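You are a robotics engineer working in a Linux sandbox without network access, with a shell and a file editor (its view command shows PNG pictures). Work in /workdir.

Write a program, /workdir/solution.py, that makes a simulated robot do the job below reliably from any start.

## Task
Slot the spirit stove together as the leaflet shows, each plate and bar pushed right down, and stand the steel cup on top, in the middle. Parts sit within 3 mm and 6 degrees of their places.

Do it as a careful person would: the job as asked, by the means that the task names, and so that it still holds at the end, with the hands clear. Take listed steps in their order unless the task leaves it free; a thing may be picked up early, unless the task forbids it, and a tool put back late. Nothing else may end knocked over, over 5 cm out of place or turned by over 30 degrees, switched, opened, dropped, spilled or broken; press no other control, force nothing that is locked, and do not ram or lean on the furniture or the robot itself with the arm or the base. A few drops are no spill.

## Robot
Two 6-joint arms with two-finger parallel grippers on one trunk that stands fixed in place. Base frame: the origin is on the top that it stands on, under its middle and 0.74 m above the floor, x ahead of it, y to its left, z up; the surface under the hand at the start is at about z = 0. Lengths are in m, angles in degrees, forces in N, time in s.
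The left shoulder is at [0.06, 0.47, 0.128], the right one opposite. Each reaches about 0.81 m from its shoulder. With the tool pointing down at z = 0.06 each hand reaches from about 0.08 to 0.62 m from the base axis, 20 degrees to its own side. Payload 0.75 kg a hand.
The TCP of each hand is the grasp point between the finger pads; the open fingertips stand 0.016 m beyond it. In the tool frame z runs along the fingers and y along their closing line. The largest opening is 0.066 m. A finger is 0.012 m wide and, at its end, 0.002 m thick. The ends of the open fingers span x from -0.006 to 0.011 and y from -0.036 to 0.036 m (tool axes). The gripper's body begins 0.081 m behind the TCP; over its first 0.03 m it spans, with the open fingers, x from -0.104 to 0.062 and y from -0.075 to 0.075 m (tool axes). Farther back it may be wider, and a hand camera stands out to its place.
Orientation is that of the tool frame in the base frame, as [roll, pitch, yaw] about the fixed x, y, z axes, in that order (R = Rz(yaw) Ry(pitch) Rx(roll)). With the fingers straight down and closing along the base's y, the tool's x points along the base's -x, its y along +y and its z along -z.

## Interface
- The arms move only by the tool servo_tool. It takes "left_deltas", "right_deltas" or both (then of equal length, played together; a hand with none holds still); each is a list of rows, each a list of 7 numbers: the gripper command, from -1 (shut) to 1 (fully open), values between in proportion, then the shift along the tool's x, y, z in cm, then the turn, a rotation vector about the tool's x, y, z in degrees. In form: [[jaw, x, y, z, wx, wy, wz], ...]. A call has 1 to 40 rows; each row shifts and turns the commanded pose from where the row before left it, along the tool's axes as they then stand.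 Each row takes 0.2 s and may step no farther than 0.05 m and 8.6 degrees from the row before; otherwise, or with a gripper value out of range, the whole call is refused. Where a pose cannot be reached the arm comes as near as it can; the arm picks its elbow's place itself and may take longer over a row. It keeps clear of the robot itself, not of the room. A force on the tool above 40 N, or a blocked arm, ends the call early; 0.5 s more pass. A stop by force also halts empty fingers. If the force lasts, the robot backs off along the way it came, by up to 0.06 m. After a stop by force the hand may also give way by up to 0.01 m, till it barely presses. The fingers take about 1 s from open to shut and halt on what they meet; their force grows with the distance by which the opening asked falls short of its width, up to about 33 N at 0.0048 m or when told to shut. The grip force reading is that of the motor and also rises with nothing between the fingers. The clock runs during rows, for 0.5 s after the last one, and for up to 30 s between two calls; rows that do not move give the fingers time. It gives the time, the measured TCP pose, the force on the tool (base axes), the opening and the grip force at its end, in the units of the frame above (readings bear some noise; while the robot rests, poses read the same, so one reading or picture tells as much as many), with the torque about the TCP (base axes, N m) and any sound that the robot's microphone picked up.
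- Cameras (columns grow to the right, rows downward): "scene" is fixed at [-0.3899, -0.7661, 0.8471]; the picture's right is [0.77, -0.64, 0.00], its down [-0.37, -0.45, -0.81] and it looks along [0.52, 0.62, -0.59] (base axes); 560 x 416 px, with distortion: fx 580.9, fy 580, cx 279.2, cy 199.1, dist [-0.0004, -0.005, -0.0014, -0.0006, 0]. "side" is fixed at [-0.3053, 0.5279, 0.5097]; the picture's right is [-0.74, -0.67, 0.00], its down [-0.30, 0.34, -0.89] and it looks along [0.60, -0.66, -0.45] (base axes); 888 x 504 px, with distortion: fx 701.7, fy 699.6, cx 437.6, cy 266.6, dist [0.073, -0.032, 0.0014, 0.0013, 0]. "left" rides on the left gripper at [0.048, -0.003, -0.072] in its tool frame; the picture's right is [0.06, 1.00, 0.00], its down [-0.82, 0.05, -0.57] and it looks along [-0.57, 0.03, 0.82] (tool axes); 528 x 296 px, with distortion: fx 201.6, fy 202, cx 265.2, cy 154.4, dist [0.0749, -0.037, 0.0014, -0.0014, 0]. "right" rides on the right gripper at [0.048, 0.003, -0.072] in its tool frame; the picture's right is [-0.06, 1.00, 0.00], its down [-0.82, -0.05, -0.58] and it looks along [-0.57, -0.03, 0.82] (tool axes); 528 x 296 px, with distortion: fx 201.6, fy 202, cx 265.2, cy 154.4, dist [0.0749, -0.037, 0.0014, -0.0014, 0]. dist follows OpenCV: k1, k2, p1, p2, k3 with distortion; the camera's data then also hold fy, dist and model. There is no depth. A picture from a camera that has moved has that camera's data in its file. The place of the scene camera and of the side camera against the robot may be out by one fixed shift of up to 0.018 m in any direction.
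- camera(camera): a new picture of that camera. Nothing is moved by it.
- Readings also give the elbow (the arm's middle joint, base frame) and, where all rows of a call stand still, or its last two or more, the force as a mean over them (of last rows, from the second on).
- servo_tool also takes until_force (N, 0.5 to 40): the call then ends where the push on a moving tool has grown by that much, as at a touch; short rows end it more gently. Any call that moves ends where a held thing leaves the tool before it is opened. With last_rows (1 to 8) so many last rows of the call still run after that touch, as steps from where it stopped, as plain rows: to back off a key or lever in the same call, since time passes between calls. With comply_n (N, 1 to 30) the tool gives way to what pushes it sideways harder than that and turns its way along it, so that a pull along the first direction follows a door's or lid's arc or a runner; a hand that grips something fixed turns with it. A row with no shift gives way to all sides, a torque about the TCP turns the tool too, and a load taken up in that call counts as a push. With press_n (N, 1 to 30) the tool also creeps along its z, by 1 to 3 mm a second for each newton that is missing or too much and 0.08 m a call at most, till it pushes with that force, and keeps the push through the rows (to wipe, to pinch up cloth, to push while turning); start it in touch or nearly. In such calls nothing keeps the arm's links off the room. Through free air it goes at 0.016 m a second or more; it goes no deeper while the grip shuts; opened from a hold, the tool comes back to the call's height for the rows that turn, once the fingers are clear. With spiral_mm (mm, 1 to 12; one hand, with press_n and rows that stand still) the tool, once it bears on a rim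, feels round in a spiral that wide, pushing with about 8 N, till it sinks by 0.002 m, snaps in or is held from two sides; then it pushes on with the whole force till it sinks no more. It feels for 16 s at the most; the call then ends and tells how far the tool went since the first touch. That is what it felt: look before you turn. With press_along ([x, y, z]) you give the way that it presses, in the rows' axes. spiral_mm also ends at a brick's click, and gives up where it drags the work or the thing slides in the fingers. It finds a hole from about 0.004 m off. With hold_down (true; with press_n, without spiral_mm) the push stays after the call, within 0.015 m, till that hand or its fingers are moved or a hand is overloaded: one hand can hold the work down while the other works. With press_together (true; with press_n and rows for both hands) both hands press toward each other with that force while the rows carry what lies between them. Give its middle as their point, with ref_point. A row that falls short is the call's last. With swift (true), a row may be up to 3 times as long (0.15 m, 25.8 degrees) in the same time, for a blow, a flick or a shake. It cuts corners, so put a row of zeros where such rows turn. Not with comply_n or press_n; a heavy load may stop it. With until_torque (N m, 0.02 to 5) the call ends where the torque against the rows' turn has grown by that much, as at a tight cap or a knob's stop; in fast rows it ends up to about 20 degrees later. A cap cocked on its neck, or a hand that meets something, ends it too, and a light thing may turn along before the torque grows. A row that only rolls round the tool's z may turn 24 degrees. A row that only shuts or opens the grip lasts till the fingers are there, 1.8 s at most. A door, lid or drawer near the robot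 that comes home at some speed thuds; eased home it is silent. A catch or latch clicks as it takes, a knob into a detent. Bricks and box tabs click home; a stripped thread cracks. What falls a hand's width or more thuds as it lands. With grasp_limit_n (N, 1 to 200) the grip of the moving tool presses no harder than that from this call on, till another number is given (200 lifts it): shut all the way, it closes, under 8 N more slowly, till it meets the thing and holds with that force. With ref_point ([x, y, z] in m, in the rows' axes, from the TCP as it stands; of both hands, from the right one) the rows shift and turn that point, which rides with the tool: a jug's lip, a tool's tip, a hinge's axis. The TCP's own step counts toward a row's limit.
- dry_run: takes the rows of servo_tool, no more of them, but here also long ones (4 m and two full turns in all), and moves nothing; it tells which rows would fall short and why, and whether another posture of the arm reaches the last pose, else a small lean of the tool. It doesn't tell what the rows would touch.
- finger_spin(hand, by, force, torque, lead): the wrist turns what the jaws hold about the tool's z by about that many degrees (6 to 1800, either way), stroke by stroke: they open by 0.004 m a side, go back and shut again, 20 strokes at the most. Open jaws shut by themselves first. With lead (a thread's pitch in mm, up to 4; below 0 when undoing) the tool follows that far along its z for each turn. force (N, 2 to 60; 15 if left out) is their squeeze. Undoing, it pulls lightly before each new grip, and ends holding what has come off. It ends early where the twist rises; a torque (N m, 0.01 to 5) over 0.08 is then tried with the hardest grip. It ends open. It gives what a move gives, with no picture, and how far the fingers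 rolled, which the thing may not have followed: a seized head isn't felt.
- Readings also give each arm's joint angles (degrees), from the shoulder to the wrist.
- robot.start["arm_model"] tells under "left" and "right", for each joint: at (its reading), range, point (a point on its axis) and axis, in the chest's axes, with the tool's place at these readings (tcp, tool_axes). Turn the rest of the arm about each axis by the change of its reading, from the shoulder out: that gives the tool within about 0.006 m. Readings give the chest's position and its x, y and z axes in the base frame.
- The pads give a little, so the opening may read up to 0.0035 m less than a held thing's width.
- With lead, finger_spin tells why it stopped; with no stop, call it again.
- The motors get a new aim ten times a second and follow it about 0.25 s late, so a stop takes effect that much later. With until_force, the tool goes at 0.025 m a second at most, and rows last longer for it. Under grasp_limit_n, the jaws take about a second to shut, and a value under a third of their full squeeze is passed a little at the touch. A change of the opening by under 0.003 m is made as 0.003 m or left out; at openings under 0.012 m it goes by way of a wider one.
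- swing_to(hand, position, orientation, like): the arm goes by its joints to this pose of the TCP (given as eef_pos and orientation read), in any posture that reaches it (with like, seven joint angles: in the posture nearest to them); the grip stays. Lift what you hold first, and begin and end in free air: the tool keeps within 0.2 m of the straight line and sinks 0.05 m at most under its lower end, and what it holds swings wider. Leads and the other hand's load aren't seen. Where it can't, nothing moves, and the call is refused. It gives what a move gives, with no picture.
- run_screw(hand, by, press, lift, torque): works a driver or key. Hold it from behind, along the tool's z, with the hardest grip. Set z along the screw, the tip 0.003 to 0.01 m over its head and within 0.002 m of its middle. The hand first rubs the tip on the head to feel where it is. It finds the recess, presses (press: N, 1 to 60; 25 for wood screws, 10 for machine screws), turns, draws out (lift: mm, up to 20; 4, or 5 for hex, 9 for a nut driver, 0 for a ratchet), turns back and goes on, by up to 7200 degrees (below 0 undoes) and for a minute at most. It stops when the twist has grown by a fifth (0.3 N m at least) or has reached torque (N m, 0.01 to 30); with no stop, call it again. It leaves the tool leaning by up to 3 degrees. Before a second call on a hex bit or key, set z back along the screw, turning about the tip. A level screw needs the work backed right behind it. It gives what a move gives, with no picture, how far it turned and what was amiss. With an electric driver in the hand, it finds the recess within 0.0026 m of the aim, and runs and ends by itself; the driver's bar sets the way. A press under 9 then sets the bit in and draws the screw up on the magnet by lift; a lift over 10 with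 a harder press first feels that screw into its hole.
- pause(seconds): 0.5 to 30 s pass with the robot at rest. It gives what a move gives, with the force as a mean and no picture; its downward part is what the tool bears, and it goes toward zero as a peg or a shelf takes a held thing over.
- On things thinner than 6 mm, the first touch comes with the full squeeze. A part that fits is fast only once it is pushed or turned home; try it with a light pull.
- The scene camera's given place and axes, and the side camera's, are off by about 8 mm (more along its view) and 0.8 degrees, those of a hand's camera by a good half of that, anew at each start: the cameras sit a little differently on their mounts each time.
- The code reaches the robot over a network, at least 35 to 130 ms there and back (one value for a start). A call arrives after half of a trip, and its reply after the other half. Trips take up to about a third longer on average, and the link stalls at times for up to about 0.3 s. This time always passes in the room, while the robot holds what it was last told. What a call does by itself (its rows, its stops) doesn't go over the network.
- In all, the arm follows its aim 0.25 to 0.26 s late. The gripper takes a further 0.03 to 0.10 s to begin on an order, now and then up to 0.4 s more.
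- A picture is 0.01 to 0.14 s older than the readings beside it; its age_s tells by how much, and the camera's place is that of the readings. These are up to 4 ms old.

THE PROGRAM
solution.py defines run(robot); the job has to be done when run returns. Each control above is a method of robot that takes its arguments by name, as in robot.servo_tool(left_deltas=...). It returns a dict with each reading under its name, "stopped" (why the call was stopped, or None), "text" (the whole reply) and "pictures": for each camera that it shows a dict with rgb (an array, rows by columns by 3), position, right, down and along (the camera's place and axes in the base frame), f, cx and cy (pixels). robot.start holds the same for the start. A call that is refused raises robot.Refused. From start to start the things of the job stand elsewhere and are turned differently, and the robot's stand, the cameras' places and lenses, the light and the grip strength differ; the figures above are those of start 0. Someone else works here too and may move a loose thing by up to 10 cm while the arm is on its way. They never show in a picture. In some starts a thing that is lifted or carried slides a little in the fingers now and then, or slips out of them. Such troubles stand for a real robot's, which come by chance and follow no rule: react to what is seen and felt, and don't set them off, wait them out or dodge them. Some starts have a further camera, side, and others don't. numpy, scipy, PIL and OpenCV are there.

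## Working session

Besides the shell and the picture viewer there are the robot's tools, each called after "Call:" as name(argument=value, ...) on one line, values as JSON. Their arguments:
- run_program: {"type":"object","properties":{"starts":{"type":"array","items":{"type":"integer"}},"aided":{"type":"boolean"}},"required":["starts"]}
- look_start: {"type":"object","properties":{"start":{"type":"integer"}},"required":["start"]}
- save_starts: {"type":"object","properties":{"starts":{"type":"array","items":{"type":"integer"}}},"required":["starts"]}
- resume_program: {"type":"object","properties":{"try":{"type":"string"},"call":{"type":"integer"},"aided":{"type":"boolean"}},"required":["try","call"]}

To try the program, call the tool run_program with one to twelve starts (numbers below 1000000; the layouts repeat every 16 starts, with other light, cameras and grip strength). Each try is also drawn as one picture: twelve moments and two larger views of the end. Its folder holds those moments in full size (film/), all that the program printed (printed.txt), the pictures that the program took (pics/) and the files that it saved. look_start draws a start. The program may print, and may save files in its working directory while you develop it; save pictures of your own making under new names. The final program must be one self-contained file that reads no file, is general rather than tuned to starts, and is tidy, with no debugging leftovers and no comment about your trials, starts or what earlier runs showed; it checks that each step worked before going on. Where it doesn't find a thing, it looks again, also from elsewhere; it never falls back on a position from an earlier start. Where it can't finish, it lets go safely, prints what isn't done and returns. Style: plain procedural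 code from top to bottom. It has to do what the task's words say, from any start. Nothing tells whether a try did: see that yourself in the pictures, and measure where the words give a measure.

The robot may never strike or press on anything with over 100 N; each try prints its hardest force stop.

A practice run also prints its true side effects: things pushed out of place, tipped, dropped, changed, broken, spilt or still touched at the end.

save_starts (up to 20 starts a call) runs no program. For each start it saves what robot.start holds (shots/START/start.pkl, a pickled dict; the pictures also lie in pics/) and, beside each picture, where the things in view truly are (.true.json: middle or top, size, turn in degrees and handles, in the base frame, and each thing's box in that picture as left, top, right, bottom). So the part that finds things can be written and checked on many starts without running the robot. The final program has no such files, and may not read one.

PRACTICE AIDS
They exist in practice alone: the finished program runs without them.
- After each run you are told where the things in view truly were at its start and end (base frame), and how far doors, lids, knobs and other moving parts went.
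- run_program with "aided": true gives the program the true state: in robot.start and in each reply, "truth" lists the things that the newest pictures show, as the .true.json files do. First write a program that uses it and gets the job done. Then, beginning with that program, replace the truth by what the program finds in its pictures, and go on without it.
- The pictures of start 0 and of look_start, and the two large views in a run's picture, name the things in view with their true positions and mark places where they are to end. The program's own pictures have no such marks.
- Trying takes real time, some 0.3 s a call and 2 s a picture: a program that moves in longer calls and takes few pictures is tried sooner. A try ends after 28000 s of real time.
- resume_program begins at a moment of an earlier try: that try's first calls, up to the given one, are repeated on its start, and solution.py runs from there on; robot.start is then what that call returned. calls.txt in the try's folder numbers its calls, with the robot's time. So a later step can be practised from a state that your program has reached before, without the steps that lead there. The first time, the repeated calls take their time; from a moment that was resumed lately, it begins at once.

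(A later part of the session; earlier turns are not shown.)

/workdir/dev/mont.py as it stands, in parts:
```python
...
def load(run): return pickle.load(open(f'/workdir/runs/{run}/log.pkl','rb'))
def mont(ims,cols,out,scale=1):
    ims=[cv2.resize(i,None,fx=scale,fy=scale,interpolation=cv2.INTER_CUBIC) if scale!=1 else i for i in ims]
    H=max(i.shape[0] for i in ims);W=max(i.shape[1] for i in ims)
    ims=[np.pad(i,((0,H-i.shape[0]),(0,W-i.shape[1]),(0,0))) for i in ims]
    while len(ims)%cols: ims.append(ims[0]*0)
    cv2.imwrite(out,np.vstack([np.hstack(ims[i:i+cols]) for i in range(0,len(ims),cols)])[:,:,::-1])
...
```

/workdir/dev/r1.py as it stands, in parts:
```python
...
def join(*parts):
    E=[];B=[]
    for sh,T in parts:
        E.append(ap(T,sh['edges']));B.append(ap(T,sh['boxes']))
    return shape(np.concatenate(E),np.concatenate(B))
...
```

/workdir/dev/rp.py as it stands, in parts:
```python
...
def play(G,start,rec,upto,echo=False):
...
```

```bash
cd /workdir && cat src/d_*.py
```

```text
# ---------------------------------------------------------------- keeping clear

def hand_balls(opening):
    """Balls (x, y, z, radius) that fill a gripper, in the tool frame; the fingers' come first."""
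    balls = [(x, s * (opening / 2 + y), z, r) for s in (-1, 1)
             for x, y, z, r in ((4, 1, 11, 5), (3, 4, 0, 9), (2, 9, -18, 15), (0, 15, -42, 22), (0, 15, -66, 25))]
    balls += [(x, y, -102, 25) for x in (-82, -40, 0, 40) for y in (-53, -18, 18, 53)]
    balls += [(x, y, -135, 32) for x in (-76, -25, 25) for y in (-30, 30)]
    return np.array(balls + [(48, 0, -78, 16), (0, 0, -170, 42), (0, 0, -205, 42)], float)


def arm_balls(hand, q, opening, load=None):
    """Balls that fill the gripper, its load (name and pose in the gripper) and the arm's links."""
    frames = arm_frames(hand, q + ARMS[hand]['error'][:6])
    balls = hand_balls(opening)
    if load:
        x, y, z = THINGS[load[0]]['shape']['size']
        points = moved(load[1], grid(np.linspace(-x, x, 7), (-y, y), (0, z / 2, z)))
        balls = np.r_[balls, np.c_[points, np.zeros(len(points))]]
    balls[:, :3] = moved(frames[5], balls[:, :3])
    links = np.r_[np.linspace(frames[3, :3, 3], frames[2, :3, 3], 7), np.linspace(frames[2, :3, 3], frames[1, :3, 3], 5)]
    return np.r_[balls, np.c_[links, np.full(len(links), 42)]]


def load_of(hand):
    return next(((name, THINGS[name]['pose']) for name in carried_by(hand + ' gripper')), None)


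def surroundings(ignore=()):
    """Boxes to keep clear of: the things, the table, the robot's post, and the room behind and beside the job."""
    boxes = [(pose(z=-100), (2000, 2000, 100)), (pose(x=-50), (100, 50, 130)), (pose(x=-125), (150, 30, 800))]
    places = []
    for name, thing in THINGS.items():
        if thing['shape'] and known(name) and not str(thing['on']).endswith('gripper'):
            T, (x, y, z) = where(name), thing['shape']['size']
            places.append(T[:2, 3])
            if name not in ignore:
                boxes.append((T @ pose(z=z / 2), (x, y, z / 2)))
    if known('cup') and THINGS['cup']['on'] is None and 'cup' not in ignore:
        boxes.append((pose(*where('cup')[:2, 3], 40, STATE['handle'].argmax() * 3 * DEG) @ pose(x=46), (14, 4, 25)))
    if places:
        STATE['extent'] = np.maximum(STATE['extent'], np.max([(x, y, -y) for x, y in places], axis=0))
    far, left, right = STATE['extent']
    boxes.append((pose(far + 25, pitch=20 * DEG) @ pose(x=100), (100, 2000, 290)))
    boxes += [(pose(400, y), (200, 150, 170)) for y in (left + 280, -right - 280)]
    return np.array([inv(T) for T, _ in boxes]), np.array([half for _, half in boxes], float)


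def gap_to_boxes(balls, boxes):
    back, half = boxes
    local = balls[:, :3] @ back[:, :3, :3].transpose(0, 2, 1) + back[:, None, :3, 3]
    return (norm(np.maximum(np.abs(local) - half[:, None], 0), axis=2) - balls[:, 3]).min()


def gap_between(balls, others):
    return (norm(balls[:, None, :3] - others[:, :3], axis=2) - balls[:, 3:] - others[:, 3]).min()


def present_balls(hand):
    return arm_balls(hand, STATE['joints'][hand], ARMS[hand]['width'], load_of(hand))


def in_range(q):
    return bool(np.all(q > LEAST) and np.all(q < MOST))


# ---------------------------------------------------------------- moving

PLAY = np.array([0.06, 0.55, 0.25, 0.12, 0.15, 0.08]) * DEG
PARKED = {hand: np.array([s * -10, -32, 108, 0, 95, 0]) * DEG for hand, s in (('left', 1), ('right', -1))}


class Setback(Exception):
    """A step did not work out and has to be planned anew."""


def play_rows(hand, rows, **options):
    """Sends rows to one hand. A call that ends early is a setback."""
    for i in range(0, len(rows), 40):
        part = [[ARMS[hand]['opening'] / 33 - 1] + [float(v) for v in row] for row in rows[i:i + 40]]
        reply = note(STATE['robot'].servo_tool(**{hand + '_deltas': part}, **options))
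        if reply['stopped']:
            ARMS[hand]['way'] = np.zeros(6)
            raise Setback(f"the {hand} arm stopped early ({reply['stopped']})")


def follow(hand, path):
    """Leads the arm from where it is through these joint readings. A joint that turns round
    first gets the extra that its friction swallows."""
    arm, q = ARMS[hand], STATE['joints'][hand]
    T = arm_frames(hand, q + PLAY * arm['way'])[-1]
    turned_at, rows = q, []
    for q in path:
        decided = np.abs(q - turned_at) > 0.6 * PLAY
        arm['way'] = np.where(decided, np.sign(q - turned_at), arm['way'])
        turned_at = np.where(decided, q, turned_at)
        step = twist_of(inv(T) @ arm_frames(hand, q + PLAY * arm['way'])[-1])
        count = int(max(norm(step[:3]) / (8.3 * DEG), norm(step[3:]) / 45)) + 1
        for k in range(count):
            shift = displaced(step * k / count)[:3, :3].T @ step[3:]
            rows.append(np.r_[shift / 10, step[:3] / DEG] / count)
        T = T @ displaced(step)
    play_rows(hand, rows)


def steer(hand, goal, pace=12):
    """Moves the gripper straight to a true pose, by so many mm a row."""
    start = where(hand + ' gripper')
    step = twist_of(inv(start) @ goal)
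    count = int(norm(step[3:]) / pace) + 1
    path = [readings_for(hand, start @ displaced(step * (k + 1) / count)) for k in range(count)]
    if not all(np.all(q > LEAST - 6 * DEG) and np.all(q < MOST + 4 * DEG) for q in path):
        raise Setback(f'the {hand} arm does not reach')
    follow(hand, path)


def nudge(hand, shift, pace=6):
    """Shifts the gripper without turning it, which the joints follow far more finely."""
    arm, q = ARMS[hand], STATE['joints'][hand]
    aim = readings_for(hand, pose(*shift) @ where(hand + ' gripper'))
    step = (arm_frames(hand, aim) - arm_frames(hand, q))[-1, :3, 3] @ arm_frames(hand, q + PLAY * arm['way'])[-1, :3, :3]
    count = int(norm(step) / pace) + 1
    arm['way'] = np.clip(arm['way'] + (aim - q) / PLAY, -1, 1)
    play_rows(hand, [np.r_[step / 10 / count, 0, 0, 0]] * count)


def bring(hand, goal, point, slant=0.6):
    """Takes a point of the gripper to where it is in the goal pose. Turns only if off by more than slant degrees."""
    start = where(hand + ' gripper')
    if norm(twist_of(inv(start) @ goal)[:3]) > slant * DEG:
        steer(hand, goal, 8)
    else:
        nudge(hand, moved(goal - start, point))


def set_jaws(hand, opening):
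    ARMS[hand]['opening'] = opening
    play_rows(hand, [np.zeros(6)])


def raised(T, height):
    return pose(z=height) @ T


def lifted_posture(hand, q, angle):
    """The posture with the upper arm swung back by an angle and the tool turned as before."""
    T = arm_frames(hand, q)[-1]
    wrist = arm_frames(hand, q - np.eye(6)[1] * angle)[3, :3, 3]
    T[:3, 3] = wrist + T[:3, 2] * ARMS[hand]['lengths'][2]
    return np.clip(arm_joints(hand, T), LEAST, MOST)


def route(hand, goal):
    """A smooth way through the air to these joint readings, or None if there is none."""
    start = STATE['joints'][hand]
    boxes, other = surroundings(), present_balls(OTHER[hand])
    opening, load = max(ARMS[hand]['opening'], ARMS[hand]['width']), load_of(hand)

    def gap(q):
        balls = arm_balls(hand, q, opening, load)
        return min(gap_to_boxes(balls, boxes), gap_between(balls, other) - 10)

    ends = gap(start), gap(goal)
    for first, last, *via in ((0, 0), (0, 8), (8, 8), (0, 16), (16, 16), (26, 26), (16, 16, PARKED[hand])):
        stops = [start, lifted_posture(hand, start, first * DEG), *via, lifted_posture(hand, goal, last * DEG), goal]
        fine = np.concatenate([np.linspace(a, b, 30) for a, b in zip(stops, stops[1:])])
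        tools = np.array([arm_frames(hand, q)[-1] for q in fine])
        shifts = norm(np.diff(tools[:, :3, 3], axis=0), axis=1)
        turns = norm(np.diff(tools[:, :3, :3], axis=0), axis=(1, 2)) / np.sqrt(2)
        rows = np.r_[0, np.cumsum(np.maximum(shifts / 36, turns / (7.8 * DEG)) + 1e-6)]
        count = int(rows[-1]) + 3
        ease = np.cumsum(np.minimum(np.minimum(np.arange(count) + 1, count - np.arange(count)), 3))
        path = np.array([np.interp(ease / ease[-1] * rows[-1], rows, joint) for joint in fine.T]).T
        at = np.array([arm_frames(hand, q)[-1, :3, 3] for q in path])
        needed = np.minimum(22, np.minimum(ends[0] + 0.2 * norm(at - tools[0, :3, 3], axis=1),
                                           ends[1] + 0.2 * norm(at - tools[-1, :3, 3], axis=1)) - 3)
        if all(gap(q) >= need for q, need in zip(path, needed)):
            return path
    return None


def travel(hand, goal):
    """Goes through the air to these joint readings; the other arm makes room if it must."""
    path = route(hand, goal)
    if path is None or gap_between(arm_balls(hand, goal, 66, load_of(hand)), present_balls(OTHER[hand])) < 15:
        away = route(OTHER[hand], PARKED[OTHER[hand]])
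        if away is not None:
            follow(OTHER[hand], away)
        path = route(hand, goal)
    if path is None:
        raise Setback(f'no free way for the {hand} arm')
    follow(hand, path)


def park(hand):
    if np.abs(STATE['joints'][hand] - PARKED[hand]).max() > 5 * DEG:
        travel(hand, PARKED[hand])


def look(hand):
    """Lets the arms come to rest and takes a picture with this hand's camera."""
    robot = STATE['robot']
    note(robot.pause(seconds=0.5))
    shot = make_shot(hand, robot.camera(camera=hand)['pictures'][hand])
    age_belief(shot['joints'])
    return shot


def camera_pose(hand, target, azimuth, steepness, distance):
    """The gripper pose that puts the target in the free part of its camera's picture."""
    ray = pose(yaw=azimuth, pitch=steepness)[:3, 0]
    T = pose(*(target - distance * ray), azimuth, steepness + 110 * DEG)
    return T @ pose(*-THINGS[hand + ' camera']['pose'][:3, 3])


def strain(q):
    """The cost of a posture: a straight arm and joints near their ends position badly."""
    _, _, elbow, forearm, wrist, roll = np.abs(q) / DEG
    return (max(50 - elbow, 0) / 12 + max(30 - wrist, 0) / 12 + max(wrist - 108, 0) / 10
            + max(forearm - 50, 0) / 50 + max(roll - 145, 0) / 15 + roll / 400)


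def go_and_watch(hand, target, along=None, steepness=35, shun=()):
    """Brings the camera to where it sees the target well: aslant to the direction along,
    and from another side than the azimuths in shun. Gives the azimuth."""
    boxes, other, views = surroundings(), present_balls(OTHER[hand]), []
    for azimuth, steep, distance in grid(np.arange(0, 360, 12) * DEG, (25, 35, 45, 55, 70), (190, 230, 280, 340)):
        q = readings_for(hand, camera_pose(hand, target, azimuth, steep * DEG, distance))
        if in_range(q):
            slant = 0 if along is None else np.arcsin(abs(np.sin(azimuth - along))) / DEG - 42
            views.append((distance / 90 + abs(steep - steepness) / 25 + (slant / 28) ** 2 + strain(q)
                          + norm(q - STATE['joints'][hand]) / 4 + sum(3 * (np.cos(azimuth - a) > 0.88) for a in shun), azimuth, q))
    for _, azimuth, q in sorted(views, key=lambda view: view[0]):
        balls = arm_balls(hand, q, 66)
        if gap_to_boxes(balls, boxes) > 25 and gap_between(balls, other) > 45 and route(hand, q) is not None:
            ARMS[hand]['opening'] = 66
            travel(hand, q)
            return azimuth
    raise Setback(f'the {hand} camera finds no place to look from')
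```

```bash
cd /workdir && cat src/e_*.py src/f_*.py
```

```text
# ---------------------------------------------------------------- planning grips

PINCH = np.array([4, 0, 15.5])
ENTRY = {'burner': 7, 'flame ring': 8, 'first side plate': 16, 'second side plate': 16, 'vent plate': 76,
         'door plate': 76, 'long bar': 14, 'short bar': 26, 'cup': 0}
RESTS_ON = {'flame ring': ('burner',)}


def is_round(name):
    return THINGS[name]['shape']['turns'] > 2


def opening_for(name):
    return 66 if name in ('burner', 'flame ring') else 26


def alike(name, T):
    """All poses in which the thing looks as it does in T."""
    turns = THINGS[name]['shape']['turns']
    return [T @ pose(yaw=2 * np.pi * k / turns) for k in range(turns)]


def grips(name):
    """(cost, gripper pose in the thing's frame) for the ways to hold it."""
    half, _, height = THINGS[name]['shape']['size']
    if name == 'cup':
        spots = [(0, y, 50) for y in (-31.2, 31.2)]
    elif is_round(name):
        spots = [(0, 0, 16 if name == 'burner' else 5)]
    elif height > 30:
        spots = [(s * x, 0, 57) for x in (0, 20, 35, 52) if x < half - 20 for s in (-1, 1)[:1 + (x > 0)]]
    else:
        spots = [(s * x, 0, 12.5) for x in (19, 30, 40) for s in (-1, 1)]
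    tilts = (0, 15, 28, 40) if is_round(name) else (0, -12, 12, -22, 22, -32, 32)
    return [(abs(x) / 50 + (tilt / 25) ** 2,
             pose(x, y, z + abs(tilt) / 15, pitch=(180 - tilt) * DEG) @ pose(*-PINCH)) for x, y, z in spots for tilt in tilts]


def effort(hand, name, T, rise, boxes):
    """The cost of having the gripper at T and that much above it; infinite if it cannot be."""
    low, high = (arm_joints(hand, at) - ARMS[hand]['error'][:6] for at in (T, raised(T, rise)))
    if not (in_range(low) and in_range(high)) or np.abs(high - low).max() > 60 * DEG:
        return np.inf
    if gap_to_boxes(arm_balls(hand, low, opening_for(name)), boxes) < 1:
        return np.inf
    return max(strain(low), strain(high))


def best_pose(hand, name, poses, grip, rise, boxes):
    """(cost, pose) for the one of a thing's like poses that suits the grip best."""
    return min(((effort(hand, name, T @ grip, rise, boxes), T) for T in poses), key=lambda entry: entry[0])


def pick_up_poses(name, grip):
    poses = alike(name, where(name))
    if name == 'cup':
        handle = pose(yaw=STATE['handle'].argmax() * 3 * DEG)[:3, 0]
        poses = [T for T in poses if (T[:3, :3] @ moved(grip, PINCH)) @ handle < 18]
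    return poses


def room_for_two(giving, taking):
    """Whether two grippers in these poses keep apart."""
    a, b = hand_balls(10), hand_balls(26)
    a[:, :3], b[:, :3] = moved(giving, a[:, :3]), moved(taking, b[:, :3])
    return gap_between(a, b) > 14


def plan(name, seat):
    """The cheapest way to bring a thing to its seat: who takes it, how, and who sets it down."""
    boxes = surroundings((name,) + RESTS_ON.get(name, ()))
    takes, sets = [], []
    for hand in HANDS:
        for number, (cost, grip) in enumerate(grips(name)):
            take, start = best_pose(hand, name, pick_up_poses(name, grip), grip, 50, boxes)
            put, _ = best_pose(hand, name, alike(name, seat), grip, ENTRY[name] + 35, boxes)
            takes += [(cost / 2 + take, hand, number, grip, start)] * int(take < np.inf)
            sets += [(cost / 2 + put, hand, number, grip)] * int(put < np.inf)
    ways = []
    for take, taker, number, grip, start in takes:
        for put, setter, next_number, next_grip in sets:
            way = dict(taker=taker, grip=grip, start=start, setter=setter)
            if (taker, number) == (setter, next_number):
                ways.append(dict(way, cost=take + put))
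            elif taker != setter:
                ways.append(dict(way, cost=take + put + 4, next_grip=next_grip if is_round(name) else pose(yaw=np.pi) @ next_grip))
    for way in sorted(ways, key=lambda way: way['cost']):
        if 'next_grip' not in way or is_round(name) or room_for_two(way['grip'], way['next_grip']):
            return way
    return dict(cost=np.inf)


def meeting_place(giver, name, next_grip):
    """Joint readings for the giver at which the other hand can take the plate from it."""
    taker, held, boxes, options = OTHER[giver], THINGS[name]['pose'], surroundings(), []
    for x, y, z in grid((240, 300, 360), (-80, 0, 80), (170, 220)):
        for yaw in np.arange(0, 360, 15) * DEG:
            T = pose(x, y, z - THINGS[name]['shape']['size'][2], yaw)
            give = readings_for(giver, T @ inv(held))
            take, wait = (readings_for(taker, T @ next_grip @ pose(z=-back)) for back in (0, 70))
            if all(in_range(q) for q in (give, take, wait)) and np.abs(take - wait).max() < 60 * DEG:
                options.append((strain(give) + strain(take) + strain(wait) + norm(give - STATE['joints'][giver]) / 5, give, take))
    for _, give, take in sorted(options, key=lambda option: option[0]):
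        a, b = arm_balls(giver, give, 10, (name, held)), arm_balls(taker, take, 26)
        if min(gap_to_boxes(a, boxes), gap_to_boxes(b, boxes)) > 25 and gap_between(arm_balls(giver, give, 10), b) > 8:
            return give
    raise Setback(f'the hands find no place to pass the {name}')


def free_spot(hand, name, grip):
    """A clear place on the table for the thing, as near to both arms as can be."""
    boxes, spots = surroundings((name,)), []
    for x, y, _ in grid(range(140, 440, 20), range(-300, 301, 20), 0):
        if gap_to_boxes(np.array([[x, y, 0, 32]]), (boxes[0][1:], boxes[1][1:])) > 28:
            spots.append((max(norm(arm['shoulder'][:2] - (x, y)) for arm in ARMS.values()), pose(x, y)))
    for _, spot in sorted(spots, key=lambda entry: entry[0]):
        if best_pose(hand, name, alike(name, spot), grip, 50, boxes)[0] < np.inf:
            return spot
    raise Setback(f'no room to put the {name} down')


# ---------------------------------------------------------------- looking round

LOOSE = ('pan', 'first rack', 'second rack', 'burner', 'flame ring', 'cup')
IN_HAND = spread(np.array([1.2, 1, 0.3]), np.array([0.7, 0.5, 0.7]))
SLIPPED = spread(np.array([1.5, 3, 1]), np.array([3, 1, 3]))


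def overview(sideways):
    """Photographs the table from above with the hands that are free."""
    shots = []
    for hand, y in (('left', sideways), ('right', 80 - sideways)):
        if load_of(hand):
            continue
        park(OTHER[hand])
        ARMS[hand]['opening'] = 66
        for x, tilt in ((170, -6), (270, 0), (340, 6)):
            travel(hand, readings_for(hand, pose(x, y, 300, pitch=(180 - tilt) * DEG)))
            shots.append(look(hand))
    return shots


def find(names):
    """Looks for these things, if need be from several places. Gives the pictures."""
    shots = []
    for sideways in (230, 330, 130):
        shots += overview(sideways)
        names = [name for name in names if not detect(shots, name)]
        if not names:
            return shots
    raise Setback('cannot find the ' + ', '.join(names))


def settle(shots, cov, mounts):
    """Goes over the pictures afresh, from the first uncertainty, so that early guesses leave no trace."""
    fits = []
    for shot in shots:
        age_belief(shot['joints'])
        fits.append([fit_thing(shot, name, spread(0.7, 2.5)) for name in LOOSE])
    for _ in range(2):
        errors = np.concatenate([ARMS[hand]['error'] for hand in HANDS])
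        STATE['cov'] = cov.copy()
        for hand in HANDS:
            THINGS[hand + ' camera']['pose'] = mounts[hand]
        for name in LOOSE:
            T = where(name)
            assign(name, None, pose(*T[:2, 3], yaw=np.arctan2(T[1, 0], T[0, 0])), ON_TABLE)
        for shot, some in zip(shots, fits):
            age_belief(shot['joints'])
            for fit in some:
                if fit['share'] > ENOUGH:
                    absorb(fit, min(fit['share'] / 0.65, 1) ** 4 / (1 + (fit['surprise'] / 25) ** 2))
        shift_belief(-STATE['cov'][:, :24] @ np.linalg.pinv(cov[:24, :24]) @ errors)


def survey():
    """Finds the things, and learns the arms' errors from pictures of them from several sides."""
    cov, mounts = STATE['cov'].copy(), {hand: THINGS[hand + ' camera']['pose'] for hand in HANDS}
    shots = find(LOOSE)
    for hand, rack in (('right', 'second rack'), ('left', 'first rack')):
        park(OTHER[hand])
        sides = []
        for name, steepness in (('pan', 55), ('pan', 35), (rack, 60), ('cup', 70))[:3 + (hand == 'right')]:
            sides.append(go_and_watch(hand, middle_of(name), None, steepness, sides))
            shots.append(look(hand))
            find_fingers(shots[-1])
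            check_place(shots[-1], name)
    for _ in range(2):
        settle(shots, cov, mounts)
    for shot in shots:
        find_handle(shot)


def check_place(shot, name):
    """Measures a thing that stands on the table. If it is gone, looks for it and gives False."""
    if measure(shot, name, PUSHED) or measure(shot, name, PUSHED * 6):
        return True
    if not detect([shot], name):
        find([name])
    return False


# ---------------------------------------------------------------- taking and passing

def offset(name, goal):
    """How far the thing's corners are from a pose: the most sideways, and the least and most in height."""
    x, y, z = THINGS[name]['shape']['size'] * (0.7, 0.7, 1) if is_round(name) else THINGS[name]['shape']['size']
    corners = grid((-x, x), (-y, y), (0, z))
    miss = moved(where(name), corners) - moved(goal, corners)
    return norm(miss[:, :2], axis=1).max(), miss[:, 2].min(), miss[:, 2].max()


def close_in(hand, goal, way_in, distances):
    """Brings the open gripper to a pose along a direction, stopping at these distances to correct."""
    free = None
    for i, distance in enumerate(distances):
        bring(hand, pose(*-way_in * distance) @ goal, PINCH, 0.6 if i == 0 else 1.2 if i == 1 else 5)
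        free = ARMS[hand]['push'] if free is None else free
        if ARMS[hand]['push'] > max(free, 5) + 14:
            raise Setback(f'the {hand} fingers met something')
    for _ in range(3):
        miss = moved(inv(goal) @ where(hand + ' gripper'), PINCH) - PINCH
        if abs(miss[1]) < 0.7 and norm(miss) < 1.3:
            break
        bring(hand, goal, PINCH, 5)


def holds(hand, name):
    thickness = {'burner': 56, 'flame ring': 51, 'cup': 2.5}.get(name, 3)
    return max(thickness - 4, 0.6) < ARMS[hand]['width'] < thickness + 2.5


def grasp(hand, name):
    """Shuts the jaws on a thing, which they bring into their middle plane."""
    set_jaws(hand, 0)
    if not holds(hand, name):
        width = ARMS[hand]['width']
        set_jaws(hand, opening_for(name))
        raise Setback(f'the jaws shut to {width:.0f} mm on the {name}')
    held = inv(where(hand + ' gripper')) @ where(name)
    if name != 'cup':
        held = pose(y=-moved(held, moved(inv(held), PINCH) * (1, 0, 1))[1]) @ held
    assign(name, hand + ' gripper', held, IN_HAND * (4 if is_round(name) else 1))


def take(name, way):
    """Lifts a thing from the table or its rack. False if it is no longer where the plan has it."""
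    hand, grip = way['taker'], way['grip']
    base = THINGS[name]['on'] or name
    turn = pose(yaw=twist_of(inv(where(name)) @ way['start'])[2])
    if not is_round(name):
        turn = np.round(turn)
    THINGS[name]['pose'] = THINGS[name]['pose'] @ turn
    ARMS[hand]['opening'] = 66
    planned = where(name)
    travel(hand, readings_for(hand, raised(planned @ grip, 50) @ pose(z=-25)))
    shot = look(hand)
    if not check_place(shot, base) or norm(where(name)[:3, 3] - planned[:3, 3]) > 20:
        return False
    if name == 'cup':
        find_handle(shot)
    ARMS[hand]['opening'] = opening_for(name)
    above = THINGS[name]['shape']['size'][2] - moved(grip, PINCH)[2]
    steer(hand, raised(where(name) @ grip, above + 22))
    if not measure(look(hand), base, PUSHED):
        return False
    close_in(hand, where(name) @ grip, np.array([0, 0, -1]), (above + 12, above + 4, above / 2, 0))
    grasp(hand, name)
    start = where(hand + ' gripper')
    for height in (5, 14, 55):
        steer(hand, raised(start, height), 8)
    if base != name:
        loosen(base, PUSHED)
    return True


def middle_of(name):
    return moved(where(name), THINGS[name]['shape']['size'] * (0, 0, 0.5))


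def direction_of(name):
    T = where(name)
    return None if is_round(name) else np.arctan2(T[1, 0], T[0, 0])


def pass_over(name, way):
    """The other hand takes the plate in mid-air."""
    giver, taker, grip = way['taker'], way['setter'], way['next_grip']
    travel(giver, meeting_place(giver, name, grip))
    go_and_watch(taker, middle_of(name), direction_of(name))
    if not measure(look(taker), name, SLIPPED):
        raise Setback(f'the {name} is not seen in the {giver} hand')
    ARMS[taker]['opening'] = opening_for(name)
    travel(taker, readings_for(taker, where(name) @ grip @ pose(z=-70)))
    goal = where(name) @ grip
    close_in(taker, goal, goal[:3, 2], (45, 28, 12, 0))
    grasp(taker, name)
    set_jaws(giver, opening_for(name))
    start = where(giver + ' gripper')
    for back in (12, 30, 70):
        steer(giver, start @ pose(z=-back))


# ---------------------------------------------------------------- setting down

def gripper_for(name, T):
    return T @ inv(THINGS[name]['pose'])


def lower_until_pressed(hand, name, seat, force):
    """Lowers the held thing toward its seat until it bears with this force."""
    arm, free, ahead = ARMS[hand], [4], 0
    while ahead < 30 and arm['push'] < np.median(free[-3:]) + force:
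        miss = where(name)[:3, 3] - seat[:3, 3]
        if miss[2] < (0 if is_round(name) else -4):
            break
        step = 8 if ENTRY[name] > 70 and ahead < 2 and 12 < miss[2] % 38 < 32 else 3
        bearing = arm['push'] > np.median(free[-3:]) + 4
        nudge(hand, np.r_[miss[:2] * (0 if bearing else -0.4), -step], 4)
        gone = miss[2] - (where(name)[2, 3] - seat[2, 3])
        ahead = ahead + step - gone if gone < 0.4 * step else 0
        if gone > 0.6 * step:
            free.append(np.clip(arm['push'], 2, 12))
    nudge(hand, (0, 0, max(arm['push'] - np.median(free[-3:]), 0) / 2.2))


def watch(hand, name, base):
    """Measures the held thing and what it goes onto in one picture."""
    shot = look(hand)
    if base and not check_place(shot, base):
        return False
    return measure(shot, name, SLIPPED) or measure(shot, name, SLIPPED * 5)


def set_down(hand, name, base, place):
    """Puts the held thing into its place on the base (None: the table), pushes it home and lets go."""
    observer = OTHER[hand]
    entry = ENTRY[name] if base == 'pan' else 9 if base else 0
    ignore = (name,) + RESTS_ON.get(name, ())
    cost, seat = best_pose(hand, name, alike(name, where(base) @ place), inv(THINGS[name]['pose']), entry + 35, surroundings(ignore))
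    if cost == np.inf:
        raise Setback(f'the {hand} hand cannot set the {name} down')
    place = inv(where(base)) @ seat
    travel(hand, readings_for(hand, gripper_for(name, raised(seat, entry + 48))))
    steer(hand, gripper_for(name, raised(seat, entry + 28)))
    go_and_watch(observer, (middle_of(name) + seat[:3, 3]) / 2, direction_of(name))
    for attempt in range(4):
        for height in (16, 10, 5):
            if not watch(observer, name, base):
                raise Setback(f'the {name} is not seen over its place')
            if height != 10:
                shot = look(hand)
                if base:
                    measure(shot, base, PUSHED)
                if is_round(name):
                    measure(shot, name, SLIPPED)
            seat = where(base) @ place
            slant = (0.7 if height > 10 else 1.5) * (2 if is_round(name) else 1)
            bring(hand, gripper_for(name, raised(seat, entry + height)), THINGS[name]['pose'][:3, 3], slant)
        lower_until_pressed(hand, name, seat, 5 if is_round(name) else 15)
        height = (where(name) - seat)[2, 3]
        watch(observer, name, base)
        aside, lowest, highest = offset(name, where(base) @ place)
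        if min(height, lowest) < 4.5 and aside < 6:
            break
        for height in (6, entry + 48, entry + 28):
            steer(hand, gripper_for(name, raised(where(base) @ place, max(lowest + 6, height))))
    else:
        raise Setback(f'the {name} does not go in')
    set_jaws(hand, opening_for(name))
    assign(name, base, place, spread(0.8, 0.5))
    start = where(hand + ' gripper')
    for height in (6, 18, 60):
        steer(hand, raised(start, height), 10)
    shot = look(observer)
    if base:
        measure(shot, base, PUSHED)
    measure(shot, name, SHIFTED)
    THINGS[name]['seat'] = place


# ---------------------------------------------------------------- the job

def choose_seats(names, places):
    """Shares two like places on the pan between two plates, as suits the arms."""
    def cost(order):
        return sum(min(plan(name, where('pan') @ place)['cost'], 99) for name, place in zip(names, order))
    return dict(zip(names, min(places, places[::-1], key=cost)))


def fit_part(name, place):
    for _ in range(6):
        way = plan(name, where('pan') @ place)
        if way['cost'] == np.inf:
            raise Setback(f'no arm reaches the {name} and its place')
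        if not take(name, way):
            continue
        if 'next_grip' in way and is_round(name):
            set_down(way['taker'], name, None, free_spot(way['taker'], name, inv(THINGS[name]['pose'])))
            continue
        if 'next_grip' in way:
            pass_over(name, way)
        set_down(way['setter'], name, 'pan', place)
        return
    raise Setback(f'the {name} could not be brought to its place')


def run(robot):
    set_up(robot)
    STATE.update(handle=np.zeros(120), extent=np.array([445, 330, 300]))
    for hand in HANDS:
        find_fingers(make_shot(hand, robot.start['pictures'][hand]))
    survey()
    fit_part('burner', pose(z=6))
    fit_part('flame ring', pose(z=36))
    for names, places in ((('first side plate', 'second side plate'), [pose(0, y, 6) for y in (-60, 60)]),
                          (('vent plate', 'door plate'), [pose(x, 0, 6, 90 * DEG) for x in (-50, 50)])):
        for name, place in choose_seats(names, places).items():
            fit_part(name, place)
    fit_part('long bar', pose(z=68, yaw=90 * DEG))
    fit_part('short bar', pose(z=68))
    fit_part('cup', pose(z=94))
    for hand in HANDS:
        park(hand)
```

```bash
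cd /workdir && cat dev/hook.py dev/lg.sh dev/score.py dev/rp.py dev/replay.py; ls dev runs
```

```text
# ================================================================ development hook
import pickle as _pk, time as _tm, traceback as _tb, sys as _sys
np.set_printoptions(precision=1, suppress=True, linewidth=200)
_REC=[];_OUT=[];_CUR={}
def _say(*a):
    s='%3d %6.1f '%(len(_REC),_CUR.get('t',0))+' '.join(str(x) for x in a);_OUT.append(s)
    if _CUR.get('echo'): print(s)
_SEEN=[]
def _truth(ts):
    ts=ts['things'] if isinstance(ts,dict) else ts
    for t in ts:
        key=(t['name'],tuple(t['centre']),t['yaw'] if t['name'] not in('spirit burner','flame ring') else 0,t['tilt'])
        if key in _SEEN: continue
        _SEEN.append(key)
        if t['name']=='stove pan': _CUR['pan']=pose(t['centre'][0]*1000,t['centre'][1]*1000,0,(t['yaw']+90)*DEG)
        c=np.array(t['centre'])*1000
        if len(_REC)>12: _say('      TRUE',t['name'],c,'P',moved(inv(_CUR.get('pan',np.eye(4))),c)[:2],'yaw',t['yaw'],'tilt',t['tilt'],np.array(t['foot_top_z'])*1000)
class _Robot:
    def __init__(s,r): s.r=r;s.start=r.start;s.Refused=getattr(r,'Refused',Exception)
    def __getattr__(s,n):
        def f(**k):
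            o=getattr(s.r,n)(**k);_REC.append((n,k,o));_CUR['t']=o.get('time',_CUR.get('t',0))
            if 'truth' in o: _truth(o['truth'])
            if o.get('stopped'): _say('STOPPED',o['stopped'])
            return o
        return f
def _wrap(name,show):
    f=globals()[name]
    def g(*a,**k):
        if show is None: _say('>',name,*[x for x in a if isinstance(x,(str,float,int))]);return f(*a,**k)
        o=f(*a,**k);s=show(o,*a,**k)
        if s:_say(s)
        return o
    globals()[name]=g
def _tw(t): return np.r_[t[:3]/DEG,t[3:]]
def _sf(o,shot,name,*a):
    if _CUR.get('draw'): _CUR['draw'](shot,name,o)
    if not o['length']: return
    if _CUR.get('quiet'): return
    return '    fit %s/%s share %.2f len %d tw %s chi %.0f'%(shot['hand'],name,o['share'],o['length'],_tw(o['twist']),o['surprise'])
_wrap('fit_thing',_sf)
_wrap('detect',lambda o,s,n:'detect %s %s %s'%(n,o,np.r_[where(n)[:2,3],twist_of(where(n))[2]/DEG] if o else ''))
_wrap('plan',lambda o,n,s:'plan %s cost %.1f %s'%(n,o['cost'],' '.join([o.get('taker',''),o.get('setter','')]+['%s/%.0f'%(moved(o[k],PINCH),np.degrees(np.arcsin(o[k][0,2]))) for k in('grip','next_grip') if k in o])))
def _ss(o,h,goal,*a,**k):
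    T=where(h+' gripper');e=twist_of(T@inv(goal))[:3]/DEG
    return '    steer %s z %.1f err %s rot %s Fz %.1f w %.1f'%(h,goal[2,3],T[:3,3]-goal[:3,3],e,ARMS[h]['push'],ARMS[h]['width'])
_wrap('steer',_ss)
def _sn(o,h,shift,*a):
    T=where(h+' gripper');T0=_CUR['T0']
    return '    nudge %s %s got %s rot %s z %.1f Fz %.1f w %.1f'%(h,np.array(shift,float),T[:3,3]-T0[:3,3],twist_of(T@inv(T0))[:3]/DEG,T[2,3],ARMS[h]['push'],ARMS[h]['width'])
_nudge=nudge
def nudge(h,*a,**k): _CUR['T0']=where(h+' gripper');return _nudge(h,*a,**k)
_wrap('nudge',_sn)
_wrap('travel',lambda o,h,g:'  travel %s q %s at %s err %s'%(h,g/DEG,where(h+' gripper')[:3,3],arm_frames(h,STATE['joints'][h])[-1,:3,3]-arm_frames(h,g)[-1,:3,3]))
_wrap('set_jaws',lambda o,h,w:'  jaws %s %s -> %.1f'%(h,w,ARMS[h]['width']))
_wrap('offset',lambda o,n,g:'  offset %s %s'%(n,np.array(o)))
_wrap('set_down',lambda o,h,n,*a:'SET %s %s'%(n,_tw(twist_of(inv(THINGS[n]['seat'])@THINGS[n]['pose']))))
for _n in('take','pass_over','set_down','survey','go_and_watch','push_home','recover'):
    if _n in globals(): _wrap(_n,None)
_wrap('settle',lambda o,*a:'settled %s %s'%([ARMS[h]['error']/DEG for h in HANDS],[np.r_[where(n)[:2,3],twist_of(where(n))[2]/DEG] for n in LOOSE]))
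_Setback=Setback.__init__
def _si(s,m): _say('SETBACK',m);_Setback(s,m)
Setback.__init__=_si
_run=run
def run(robot):
    t0=_tm.process_time()
    try: _run(_Robot(robot))
    except Exception: _say(_tb.format_exc());print(_tb.format_exc()[-400:])
    finally:
        _say('cal',[(h,ARMS[h]['error']/DEG) for h in HANDS],'cpu',_tm.process_time()-t0)
        if not _CUR.get('echo'):
            open('log.txt','w').write('\n'.join(_OUT)+'\n');_pk.dump((robot.start,_REC),open('rec.pkl','wb'))
            print('\n'.join(s[:150] for s in _OUT if 'SETBACK' in s))
#!/bin/bash
# lg.sh RUNDIR from to [grep -v pattern]
d=$(ls -d /workdir/runs/$1* | head -1)
awk -v a=$2 -v b=$3 '$1>=a && $1<=b' $d/log.txt | sed -E 's/^ *([0-9]+) +[0-9.]+ +/\1 /; s/ +/ /g; s/\[ /[/g; s/ \]/]/g; s/ share//; s/ len//' | grep -Ev "${4:-^$}" | cut -c1-${W:-150}
# score.py RUNPREFIX... : end state of aided runs, in the pan's frame
import sys,glob,pickle,numpy as np,re
def score(things):
    by={}
    for t in things: by.setdefault(t['name'],[]).append(t)
    if 'stove pan' not in by: return 'no pan'
    p=by['stove pan'][0];a=np.radians(p['yaw']+90);R=np.array([[np.cos(a),np.sin(a)],[-np.sin(a),np.cos(a)]])
    out=[];ok=True
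    for n,x,y,z in(('spirit burner',0,0,25),('flame ring',0,0,44),('side plate',0,60,44),('vent plate',50,0,44),('door plate',50,0,44),('long pot bar',0,0,81),('short pot bar',0,0,81),('steel cup',0,0,129)):
        if n not in by: out.append(n+' ?');ok=False
        for t in by.get(n,[]):
            c=np.array(t['centre'])*1000
            if n=='steel cup': c[:2]-=14*np.array([np.cos(np.radians(t['yaw'])),np.sin(np.radians(t['yaw']))])
            d=np.r_[R@(c[:2]-np.array(p['centre'][:2])*1000),c[2]-z]
            d[:2]=np.abs(d[:2])-(x,y);e=np.linalg.norm(d)
            ok&=e<3 and t.get('tilt',0)<6
            out.append('%s %.1f%s'%(n.split()[0] if n[0] not in 'f' and n!='spirit burner' and n!='steel cup' else n.split()[1],e,'/t%d'%t['tilt'] if t.get('tilt',0)>1 else ''))
    return ('OK   ' if ok else 'FAIL ')+', '.join(out)
if __name__=='__main__':
  for pre in sys.argv[1:]:
    for d in sorted(glob.glob('/workdir/runs/%s*'%pre)):
        try: start,rec=pickle.load(open(d+'/rec.pkl','rb'))
        except Exception as e: print(d,e);continue
        last={}
        for n,k,o in rec:
            ts=o.get('truth') or []
            ts=ts['things'] if isinstance(ts,dict) else ts
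            for name in {t['name'] for t in ts}:
                some=[t for t in ts if t['name']==name]
                if len(some)>=len(last.get(name,[])): last[name]=some
        L=open(d+'/log.txt').read()
        print(d.split('/')[-1],len(rec),'calls',score(sum(last.values(),[])),'setbacks',L.count('SETBACK'))
# helper: replay a run with the CURRENT src up to call N (stops by End); gives G (globals)
import sys,os,pickle,glob,numpy as np,cv2,io,contextlib
sys.path.insert(0,'/workdir/dev')
from mont import mont
class End(BaseException): pass
def load(run,own=True):
    d=sorted(glob.glob('/workdir/runs/%s*'%run))[0]
    start,rec=pickle.load(open(d+'/rec.pkl','rb'))
    G={'__name__':'sol'}
    exec(compile(open(d+'/solution.py' if own else '/workdir/solution.py').read(),'solution.py','exec'),G)
    return G,start,rec
def play(G,start,rec,upto,echo=False):
    class R:
        def __init__(s): s.start=start;s.i=0;s.Refused=KeyError
        def __getattr__(s,n):
            def f(**k):
                if s.i>=len(rec) or s.i>=upto: raise End()
                m,kk,o=rec[s.i];s.i+=1
                if m!=n: sys.stderr.write('DIVERGED %d %s %s\n'%(s.i,m,n));raise End()
                return o
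            return f
    G['_CUR'].update(echo=True)
    G['SHOTS']=[];ms=G['make_shot']
    def make_shot(*a):
        s=ms(*a);s['call']=len(G['_REC']);G['SHOTS'].append(s);return s
    G['make_shot']=make_shot
    with contextlib.redirect_stdout(sys.stdout if echo else io.StringIO()):
        try: G['run'](R())
        except End: pass
    return G
# usage: replay.py RUNDIR [draw call numbers a,b,c] [names] ; replays the run's own solution.py (or SRC=cur for current build)
import sys,os,pickle,glob,numpy as np,cv2
os.environ.setdefault('OMP_NUM_THREADS','1')
sys.path.insert(0,'/workdir/dev')
from mont import mont
d=glob.glob('/workdir/runs/%03d_*'%int(sys.argv[1]))[0] if sys.argv[1].isdigit() else sys.argv[1]
calls=[int(x) for x in sys.argv[2].split(',')] if len(sys.argv)>2 else []
names=sys.argv[3].split(',') if len(sys.argv)>3 and sys.argv[3] else None
start,rec=pickle.load(open(d+'/rec.pkl','rb'))
G={'__name__':'sol'}
exec(compile(open('/workdir/solution.py' if os.environ.get('SRC') else d+'/solution.py').read(),'solution.py','exec'),G)
class End(BaseException): pass
class R:
    def __init__(s): s.start=start;s.i=0;s.Refused=KeyError
    def __getattr__(s,n):
        def f(**k):
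            if s.i>=len(rec) or (calls and s.i>=max(calls)): raise End()
            m,kk,o=rec[s.i];s.i+=1
            if m!=n: print('DIVERGED',s.i,m,n);raise End()
            return o
        return f
ims=[]
def overlay(shot,name,o,Z=4):
    g=G;joints=shot['joints'];cam=g['where'](shot['hand']+' camera',joints)
    T0=g['where'](name,joints);inv=np.linalg.inv
    group=[name]+g['carried_by'](name)
    solids=[(g['THINGS'][n]['shape'],inv(cam)@g['where'](n,joints)) for n in g['THINGS'] if g['THINGS'][n]['shape'] and n not in group and g['known'](n)]
    oh=g['OTHER'][shot['hand']]
    solids.append((g['hand_shape'](shot['widths'][oh]),inv(cam)@g['where'](oh+' gripper',joints)))
    T=inv(cam)@T0@g['displaced'](o['twist'])
    placed=[(g['THINGS'][n]['shape'],T@inv(T0)@g['where'](n,joints)) for n in group]
    px=np.concatenate([g['edge_samples'](shot,s,at,placed+solids,2)[1] for s,at in placed])
    if len(px)==0: return None
    lo=np.maximum(px.min(0)-14,0).astype(int);hi=np.minimum(px.max(0)+14,[528,296]).astype(int)
    Z=min(640/(hi[0]-lo[0]),480/(hi[1]-lo[1]))
    im=(255*(shot['rgb'][lo[1]:hi[1],lo[0]:hi[0]]/255)**float(os.environ.get('GAM',0.6))).astype(np.uint8)
    im=cv2.resize(im,None,fx=Z,fy=Z,interpolation=cv2.INTER_CUBIC);raw=im.copy()
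    for p in (px-lo+0.5)*Z-0.5: cv2.circle(im,(int(p[0]*16),int(p[1]*16)),12,(0,255,0),-1,cv2.LINE_AA,4)
    cv2.putText(im,'%d %s %.2f'%(len(G['_REC']),name,o['share']),(3,14),0,0.5,(255,255,0),1)
    out=[]
    for a in ([raw,im] if os.environ.get('RAW') else [im]):
        c=np.zeros((480,640,3),np.uint8);c[:min(480,a.shape[0]),:min(640,a.shape[1])]=a[:480,:640];out.append(c)
    return out
def draw(shot,name,o):
    if len(G['_REC']) in calls and (not names or any(n in name for n in names)) and o['length']>0:
        ims.extend(overlay(shot,name,o) or [])
G['_CUR'].update(echo=bool(os.environ.get('ECHO',1)),draw=draw)
if not os.environ.get('V'):
    import io,contextlib
    with contextlib.redirect_stdout(io.StringIO()):
        try: G['run'](R())
        except End: pass
else:
    try: G['run'](R())
    except End: pass
if ims: mont(ims[:int(os.environ.get('N',9))],2 if len(ims)<=4 or os.environ.get('RAW') else 3,'/workdir/v/a.png');print(len(ims),'overlays')
dev:
base0.py
base1.py
build.sh
e1.py
e2.py
e3.py
e4.py
e5.py
e6.py
f1.py
f2.py
fit1.py
g1.py
g2.py
g3.py
geo.py
gfit.py
hook.py
k1.py
k2.py
k3.py
k4.py
kin.py
lg.sh
m1.py
m2.py
mont.py
panviews.pkl
r1.py
r2.py
r3.py
replay.py
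rp.py
score.py
shapes.py
solution_015.py
t1.py
t10.py
t11.py
t12.py
t13.py
t2.py
t3.py
t4.py
t5.py
t6.py
t7.py
t8.py
t9.py
x1.py
x2.py

runs:
002_start3
003_start0
004_start0
005_start4
006_start5
007_start11
007_start5
008_start5
009_start5
010_start0
011_start0
011_start5
012_start5
013_start5
014_start5
015_start5
016_start0
016_start1
016_start11
016_start2
016_start3
016_start9
```

```bash
cd /workdir && export OMP_NUM_THREADS=1 OPENBLAS_NUM_THREADS=1 && python3 dev/score.py 016 015 && cat dev/mont.py && dev/lg.sh 016_start3 0 60 'fit|travel' | head -30; python3 - <<'E'
import json,glob,numpy as np
for s in range(16):
    ts={}
    for f in glob.glob('/workdir/shots/%d/**/*.true.json'%s,recursive=True):
        j=json.load(open(f)); j=j['things'] if isinstance(j,dict) else j
        for t in j: ts[(t['name'],tuple(t['centre']))]=t
    print(s,'; '.join('%s %d,%d,%d'%(t['name'].replace('stove ','').replace('spirit ','').replace('steel ','').replace('flame ','')[:7],t['centre'][0]*1000,t['centre'][1]*1000,t['yaw']) for t in ts.values() if 'plate' not in t['name'] and 'bar' not in t['name']))
E
```

```text
016_start0 628 calls OK   burner 1.4, ring 1.0, side 0.6, side 0.5, vent 0.8, door 0.4, long 0.0, short 1.0, cup 0.5 setbacks 0
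016_start1 119 calls FAIL burner 0.0, ring 19.0/t2, side 172.4, side 230.3, vent 250.8, door 244.2, long 182.2, short 198.2, cup 221.5 setbacks 1
016_start11 519 calls OK   burner 1.0, ring 1.4, side 0.7, side 1.5, vent 0.8, door 1.5, long 1.0, short 1.4, cup 1.7 setbacks 0
016_start2 515 calls OK   burner 1.0, ring 1.4, side 1.6, side 1.3, vent 1.0, door 0.5, long 1.4, short 1.4, cup 1.0 setbacks 0
016_start3 60 calls FAIL burner 186.2, ring 149.4, side 177.2, side 192.9, vent 277.1, door 189.0, long 199.0, short 162.1, cup 260.7 setbacks 1
016_start9 373 calls FAIL burner 0.0, ring 1.0, side 1.0, side 1.0, vent 1.0, door 136.2/t3, long 175.6, short 249.7, cup 210.8 setbacks 1
015_start5 554 calls OK   burner 0.0, ring 0.0, side 0.5, side 0.9, vent 1.0, door 0.6, long 1.4, short 1.4, cup 2.2 setbacks 0
import pickle,sys,cv2,numpy as np
def load(run): return pickle.load(open(f'/workdir/runs/{run}/log.pkl','rb'))
def mont(ims,cols,out,scale=1):
    ims=[cv2.resize(i,None,fx=scale,fy=scale,interpolation=cv2.INTER_CUBIC) if scale!=1 else i for i in ims]
    H=max(i.shape[0] for i in ims);W=max(i.shape[1] for i in ims)
    ims=[np.pad(i,((0,H-i.shape[0]),(0,W-i.shape[1]),(0,0))) for i in ims]
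    while len(ims)%cols: ims.append(ims[0]*0)
    cv2.imwrite(out,np.vstack([np.hstack(ims[i:i+cols]) for i in range(0,len(ims),cols)])[:,:,::-1])
if __name__=='__main__':
    L=load(sys.argv[1]);sel=sys.argv[2].split(',')
    ims=[]
    for i,l in enumerate(L):
        if l['tag'] in sel or str(i) in sel:
            im=np.ascontiguousarray(l['pic']['rgb'][::-1,::-1]) if len(sys.argv)>5 else l['pic']['rgb'].copy()
            cv2.putText(im,f"{i} {l['tag']}",(2,12),0,0.45,(0,255,255),1);ims.append(im)
    mont(ims,int(sys.argv[3]),'/workdir/v/a.png',float(sys.argv[4]))
0 > survey
20 detect pan True [202.3 214.5 174.3]
20 detect first rack True [280.1 433.6 7.]
20 detect second rack False 
20 detect burner True [362.4 306.8 -0.1]
20 detect flame ring True [348.7 209.8 0.]
20 detect cup True [423. 113.4 0.1]
40 detect second rack False 
58 TRUE stove leaflet [597. 160. 133.] P [-408.6 13.4] yaw -90.0 tilt 0 [0. 265.]
60 detect second rack False 
60 SETBACK cannot find the second rack
60 Traceback (most recent call last):
60 cal [('left', array([-0. , -0. , -0.2, -0.3, -2.2, -0. , 0. , 0.1, -0.1, 0.3, 0.2, 0.])), ('right', array([0., 0., 0., 0., 0., 0., 0., 0., 0., 0., 
0 pan 250,16,-109; burner 483,207,-16; ring 394,64,-155; cup 448,-224,-120; leaflet 645,-74,-84; penligh 265,-480,-90; green f 380,-535,-81; penligh 265,-520,-90
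1 pan 317,141,-99; burner 400,342,-72; ring 458,120,-33; cup 463,-11,-4; leaflet 643,119,-92; penligh 265,-330,-90; penligh 265,-370,-90; green f 380,-385,-81
2 pan 229,6,119; burner 176,262,-69; ring 376,63,96; cup 415,-122,-6; leaflet 634,11,-95; penligh 265,-480,-90; green f 380,-535,-81; penligh 265,-520,-90
3 pan 192,216,84; burner 352,311,84; ring 337,214,-117; cup 400,111,-162; yellow  340,-425,-112; green f 330,-335,-81; flashli 559,-625,-90; d cell 215,-429,-90; d cell 215,-369,-90
4 pan 234,63,85; burner 351,395,-177; ring 370,216,143; cup 404,24,-80; leaflet 584,88,-90; penligh 215,-380,-90; green f 330,-435,-81
5 pan 202,11,-83; burner 451,179,166; ring 368,72,-159; cup 424,-179,65; leaflet 656,93,-90; penligh 265,-480,-90; green f 380,-535,-81; penligh 265,-520,-90
6 pan 172,201,149; burner 382,276,-21; ring 384,-115,4; cup 383,74,-76; leaflet 593,211,-88; penligh 215,-280,-90; green f 330,-335,-81; penligh 215,-320,-90
7 pan 173,13,153; burner 362,10,-23; ring 512,172,-85; cup 442,-102,-56; leaflet 636,-99,-93; penligh 265,-480,-90; green f 380,-535,-81
8 pan 321,-26,2; burner 372,108,85; ring 435,283,-42; cup 427,-202,21; leaflet 651,40,-95
9 pan 223,150,0; burner 406,280,-14; ring 260,-3,106; cup 411,75,-10; leaflet 591,88,-91; penligh 215,-380,-90; green f 330,-435,-81; penligh 215,-420,-90
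10 pan 239,132,-91; burner 454,284,52; ring 403,166,41; cup 458,18,-65; penligh 265,-330,-90; leaflet 639,240,-89; penligh 265,-370,-90; green f 380,-385,-81
11 pan 268,5,-131; burner 470,137,-112; ring 484,-24,65; cup 469,-218,109; leaflet 649,-11,-93; penligh 265,-480,-90; green f 380,-535,-81; penligh 265,-520,-90
12 pan 220,91,173; burner 464,306,87; ring 432,172,-69; cup 444,45,-96; leaflet 646,70,-93; penligh 265,-380,-90; green f 380,-435,-81; penligh 265,-420,-90
13 pan 177,231,-148; burner 407,407,82; ring 365,276,-102; cup 388,138,-41; penligh 215,-230,-90; green f 330,-285,-81; penligh 215,-270,-90; d cell 215,-319,-90
14 pan 220,101,-59; burner 331,385,84; ring 421,85,94; cup 403,-79,31; leaflet 602,151,-90; penligh 215,-380,-90; green f 330,-435,-81; penligh 215,-420,-90
15 pan 232,173,87; burner 455,380,112; ring 472,241,18; cup 396,72,87; leaflet 634,64,-88; penligh 265,-330,-90; penligh 265,-370,-90; green f 380,-385,-81
```

```bash
cd /workdir && export OMP_NUM_THREADS=1 OPENBLAS_NUM_THREADS=1 && python3 - <<'E'
import json,glob,numpy as np,sys
for s in range(16):
    ts={}
    for f in glob.glob('/workdir/shots/%d/**/*.true.json'%s,recursive=True):
        j=json.load(open(f)); j=j['things'] if isinstance(j,dict) else j
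        for t in j: ts[(t['name'],tuple(t['centre']))]=t
    print(s,'; '.join('%s %d,%d,%d'%(t['name'][:10],t['centre'][0]*1000,t['centre'][1]*1000,t['yaw']) for t in ts.values() if 'rack' in t['name'] or 'door' in t['name'] or 'vent' in t['name']))
sys.path.insert(0,'dev')
from rp import *
G,start,rec=load('016_start3')
play(G,start,rec,21)
mont([s['rgb'] for s in G['SHOTS'][2:8]],3,'v/a.png')
E
```

```text
0 door plate 215,-235,6; vent plate 206,266,-15
1 door plate 285,-97,-13; vent plate 220,395,28
2 door plate 291,-263,19; vent plate 391,274,-5
3 door plate 234,22,30; vent plate 263,487,7
4 door plate 213,-124,-5; vent plate 169,363,6
5 door plate 279,-212,1; vent plate 231,275,9
6 door plate 255,-25,4; vent plate 344,467,-22
7 door plate 288,-238,-3; vent plate 250,261,26
8 door plate 274,-205,0; vent plate 232,272,-16
9 door plate 267,-139,5; vent plate 231,399,22
10 door plate 293,-112,23; vent plate 216,372,-6
11 door plate 333,-255,-8; vent plate 311,262,5
12 door plate 294,-94,22; vent plate 275,319,-14
13 door plate 207,17,36; vent plate 291,487,-2
14 door plate 174,-148,-12; vent plate 176,351,-5
15 door plate 290,-111,14; vent plate 269,443,14
```

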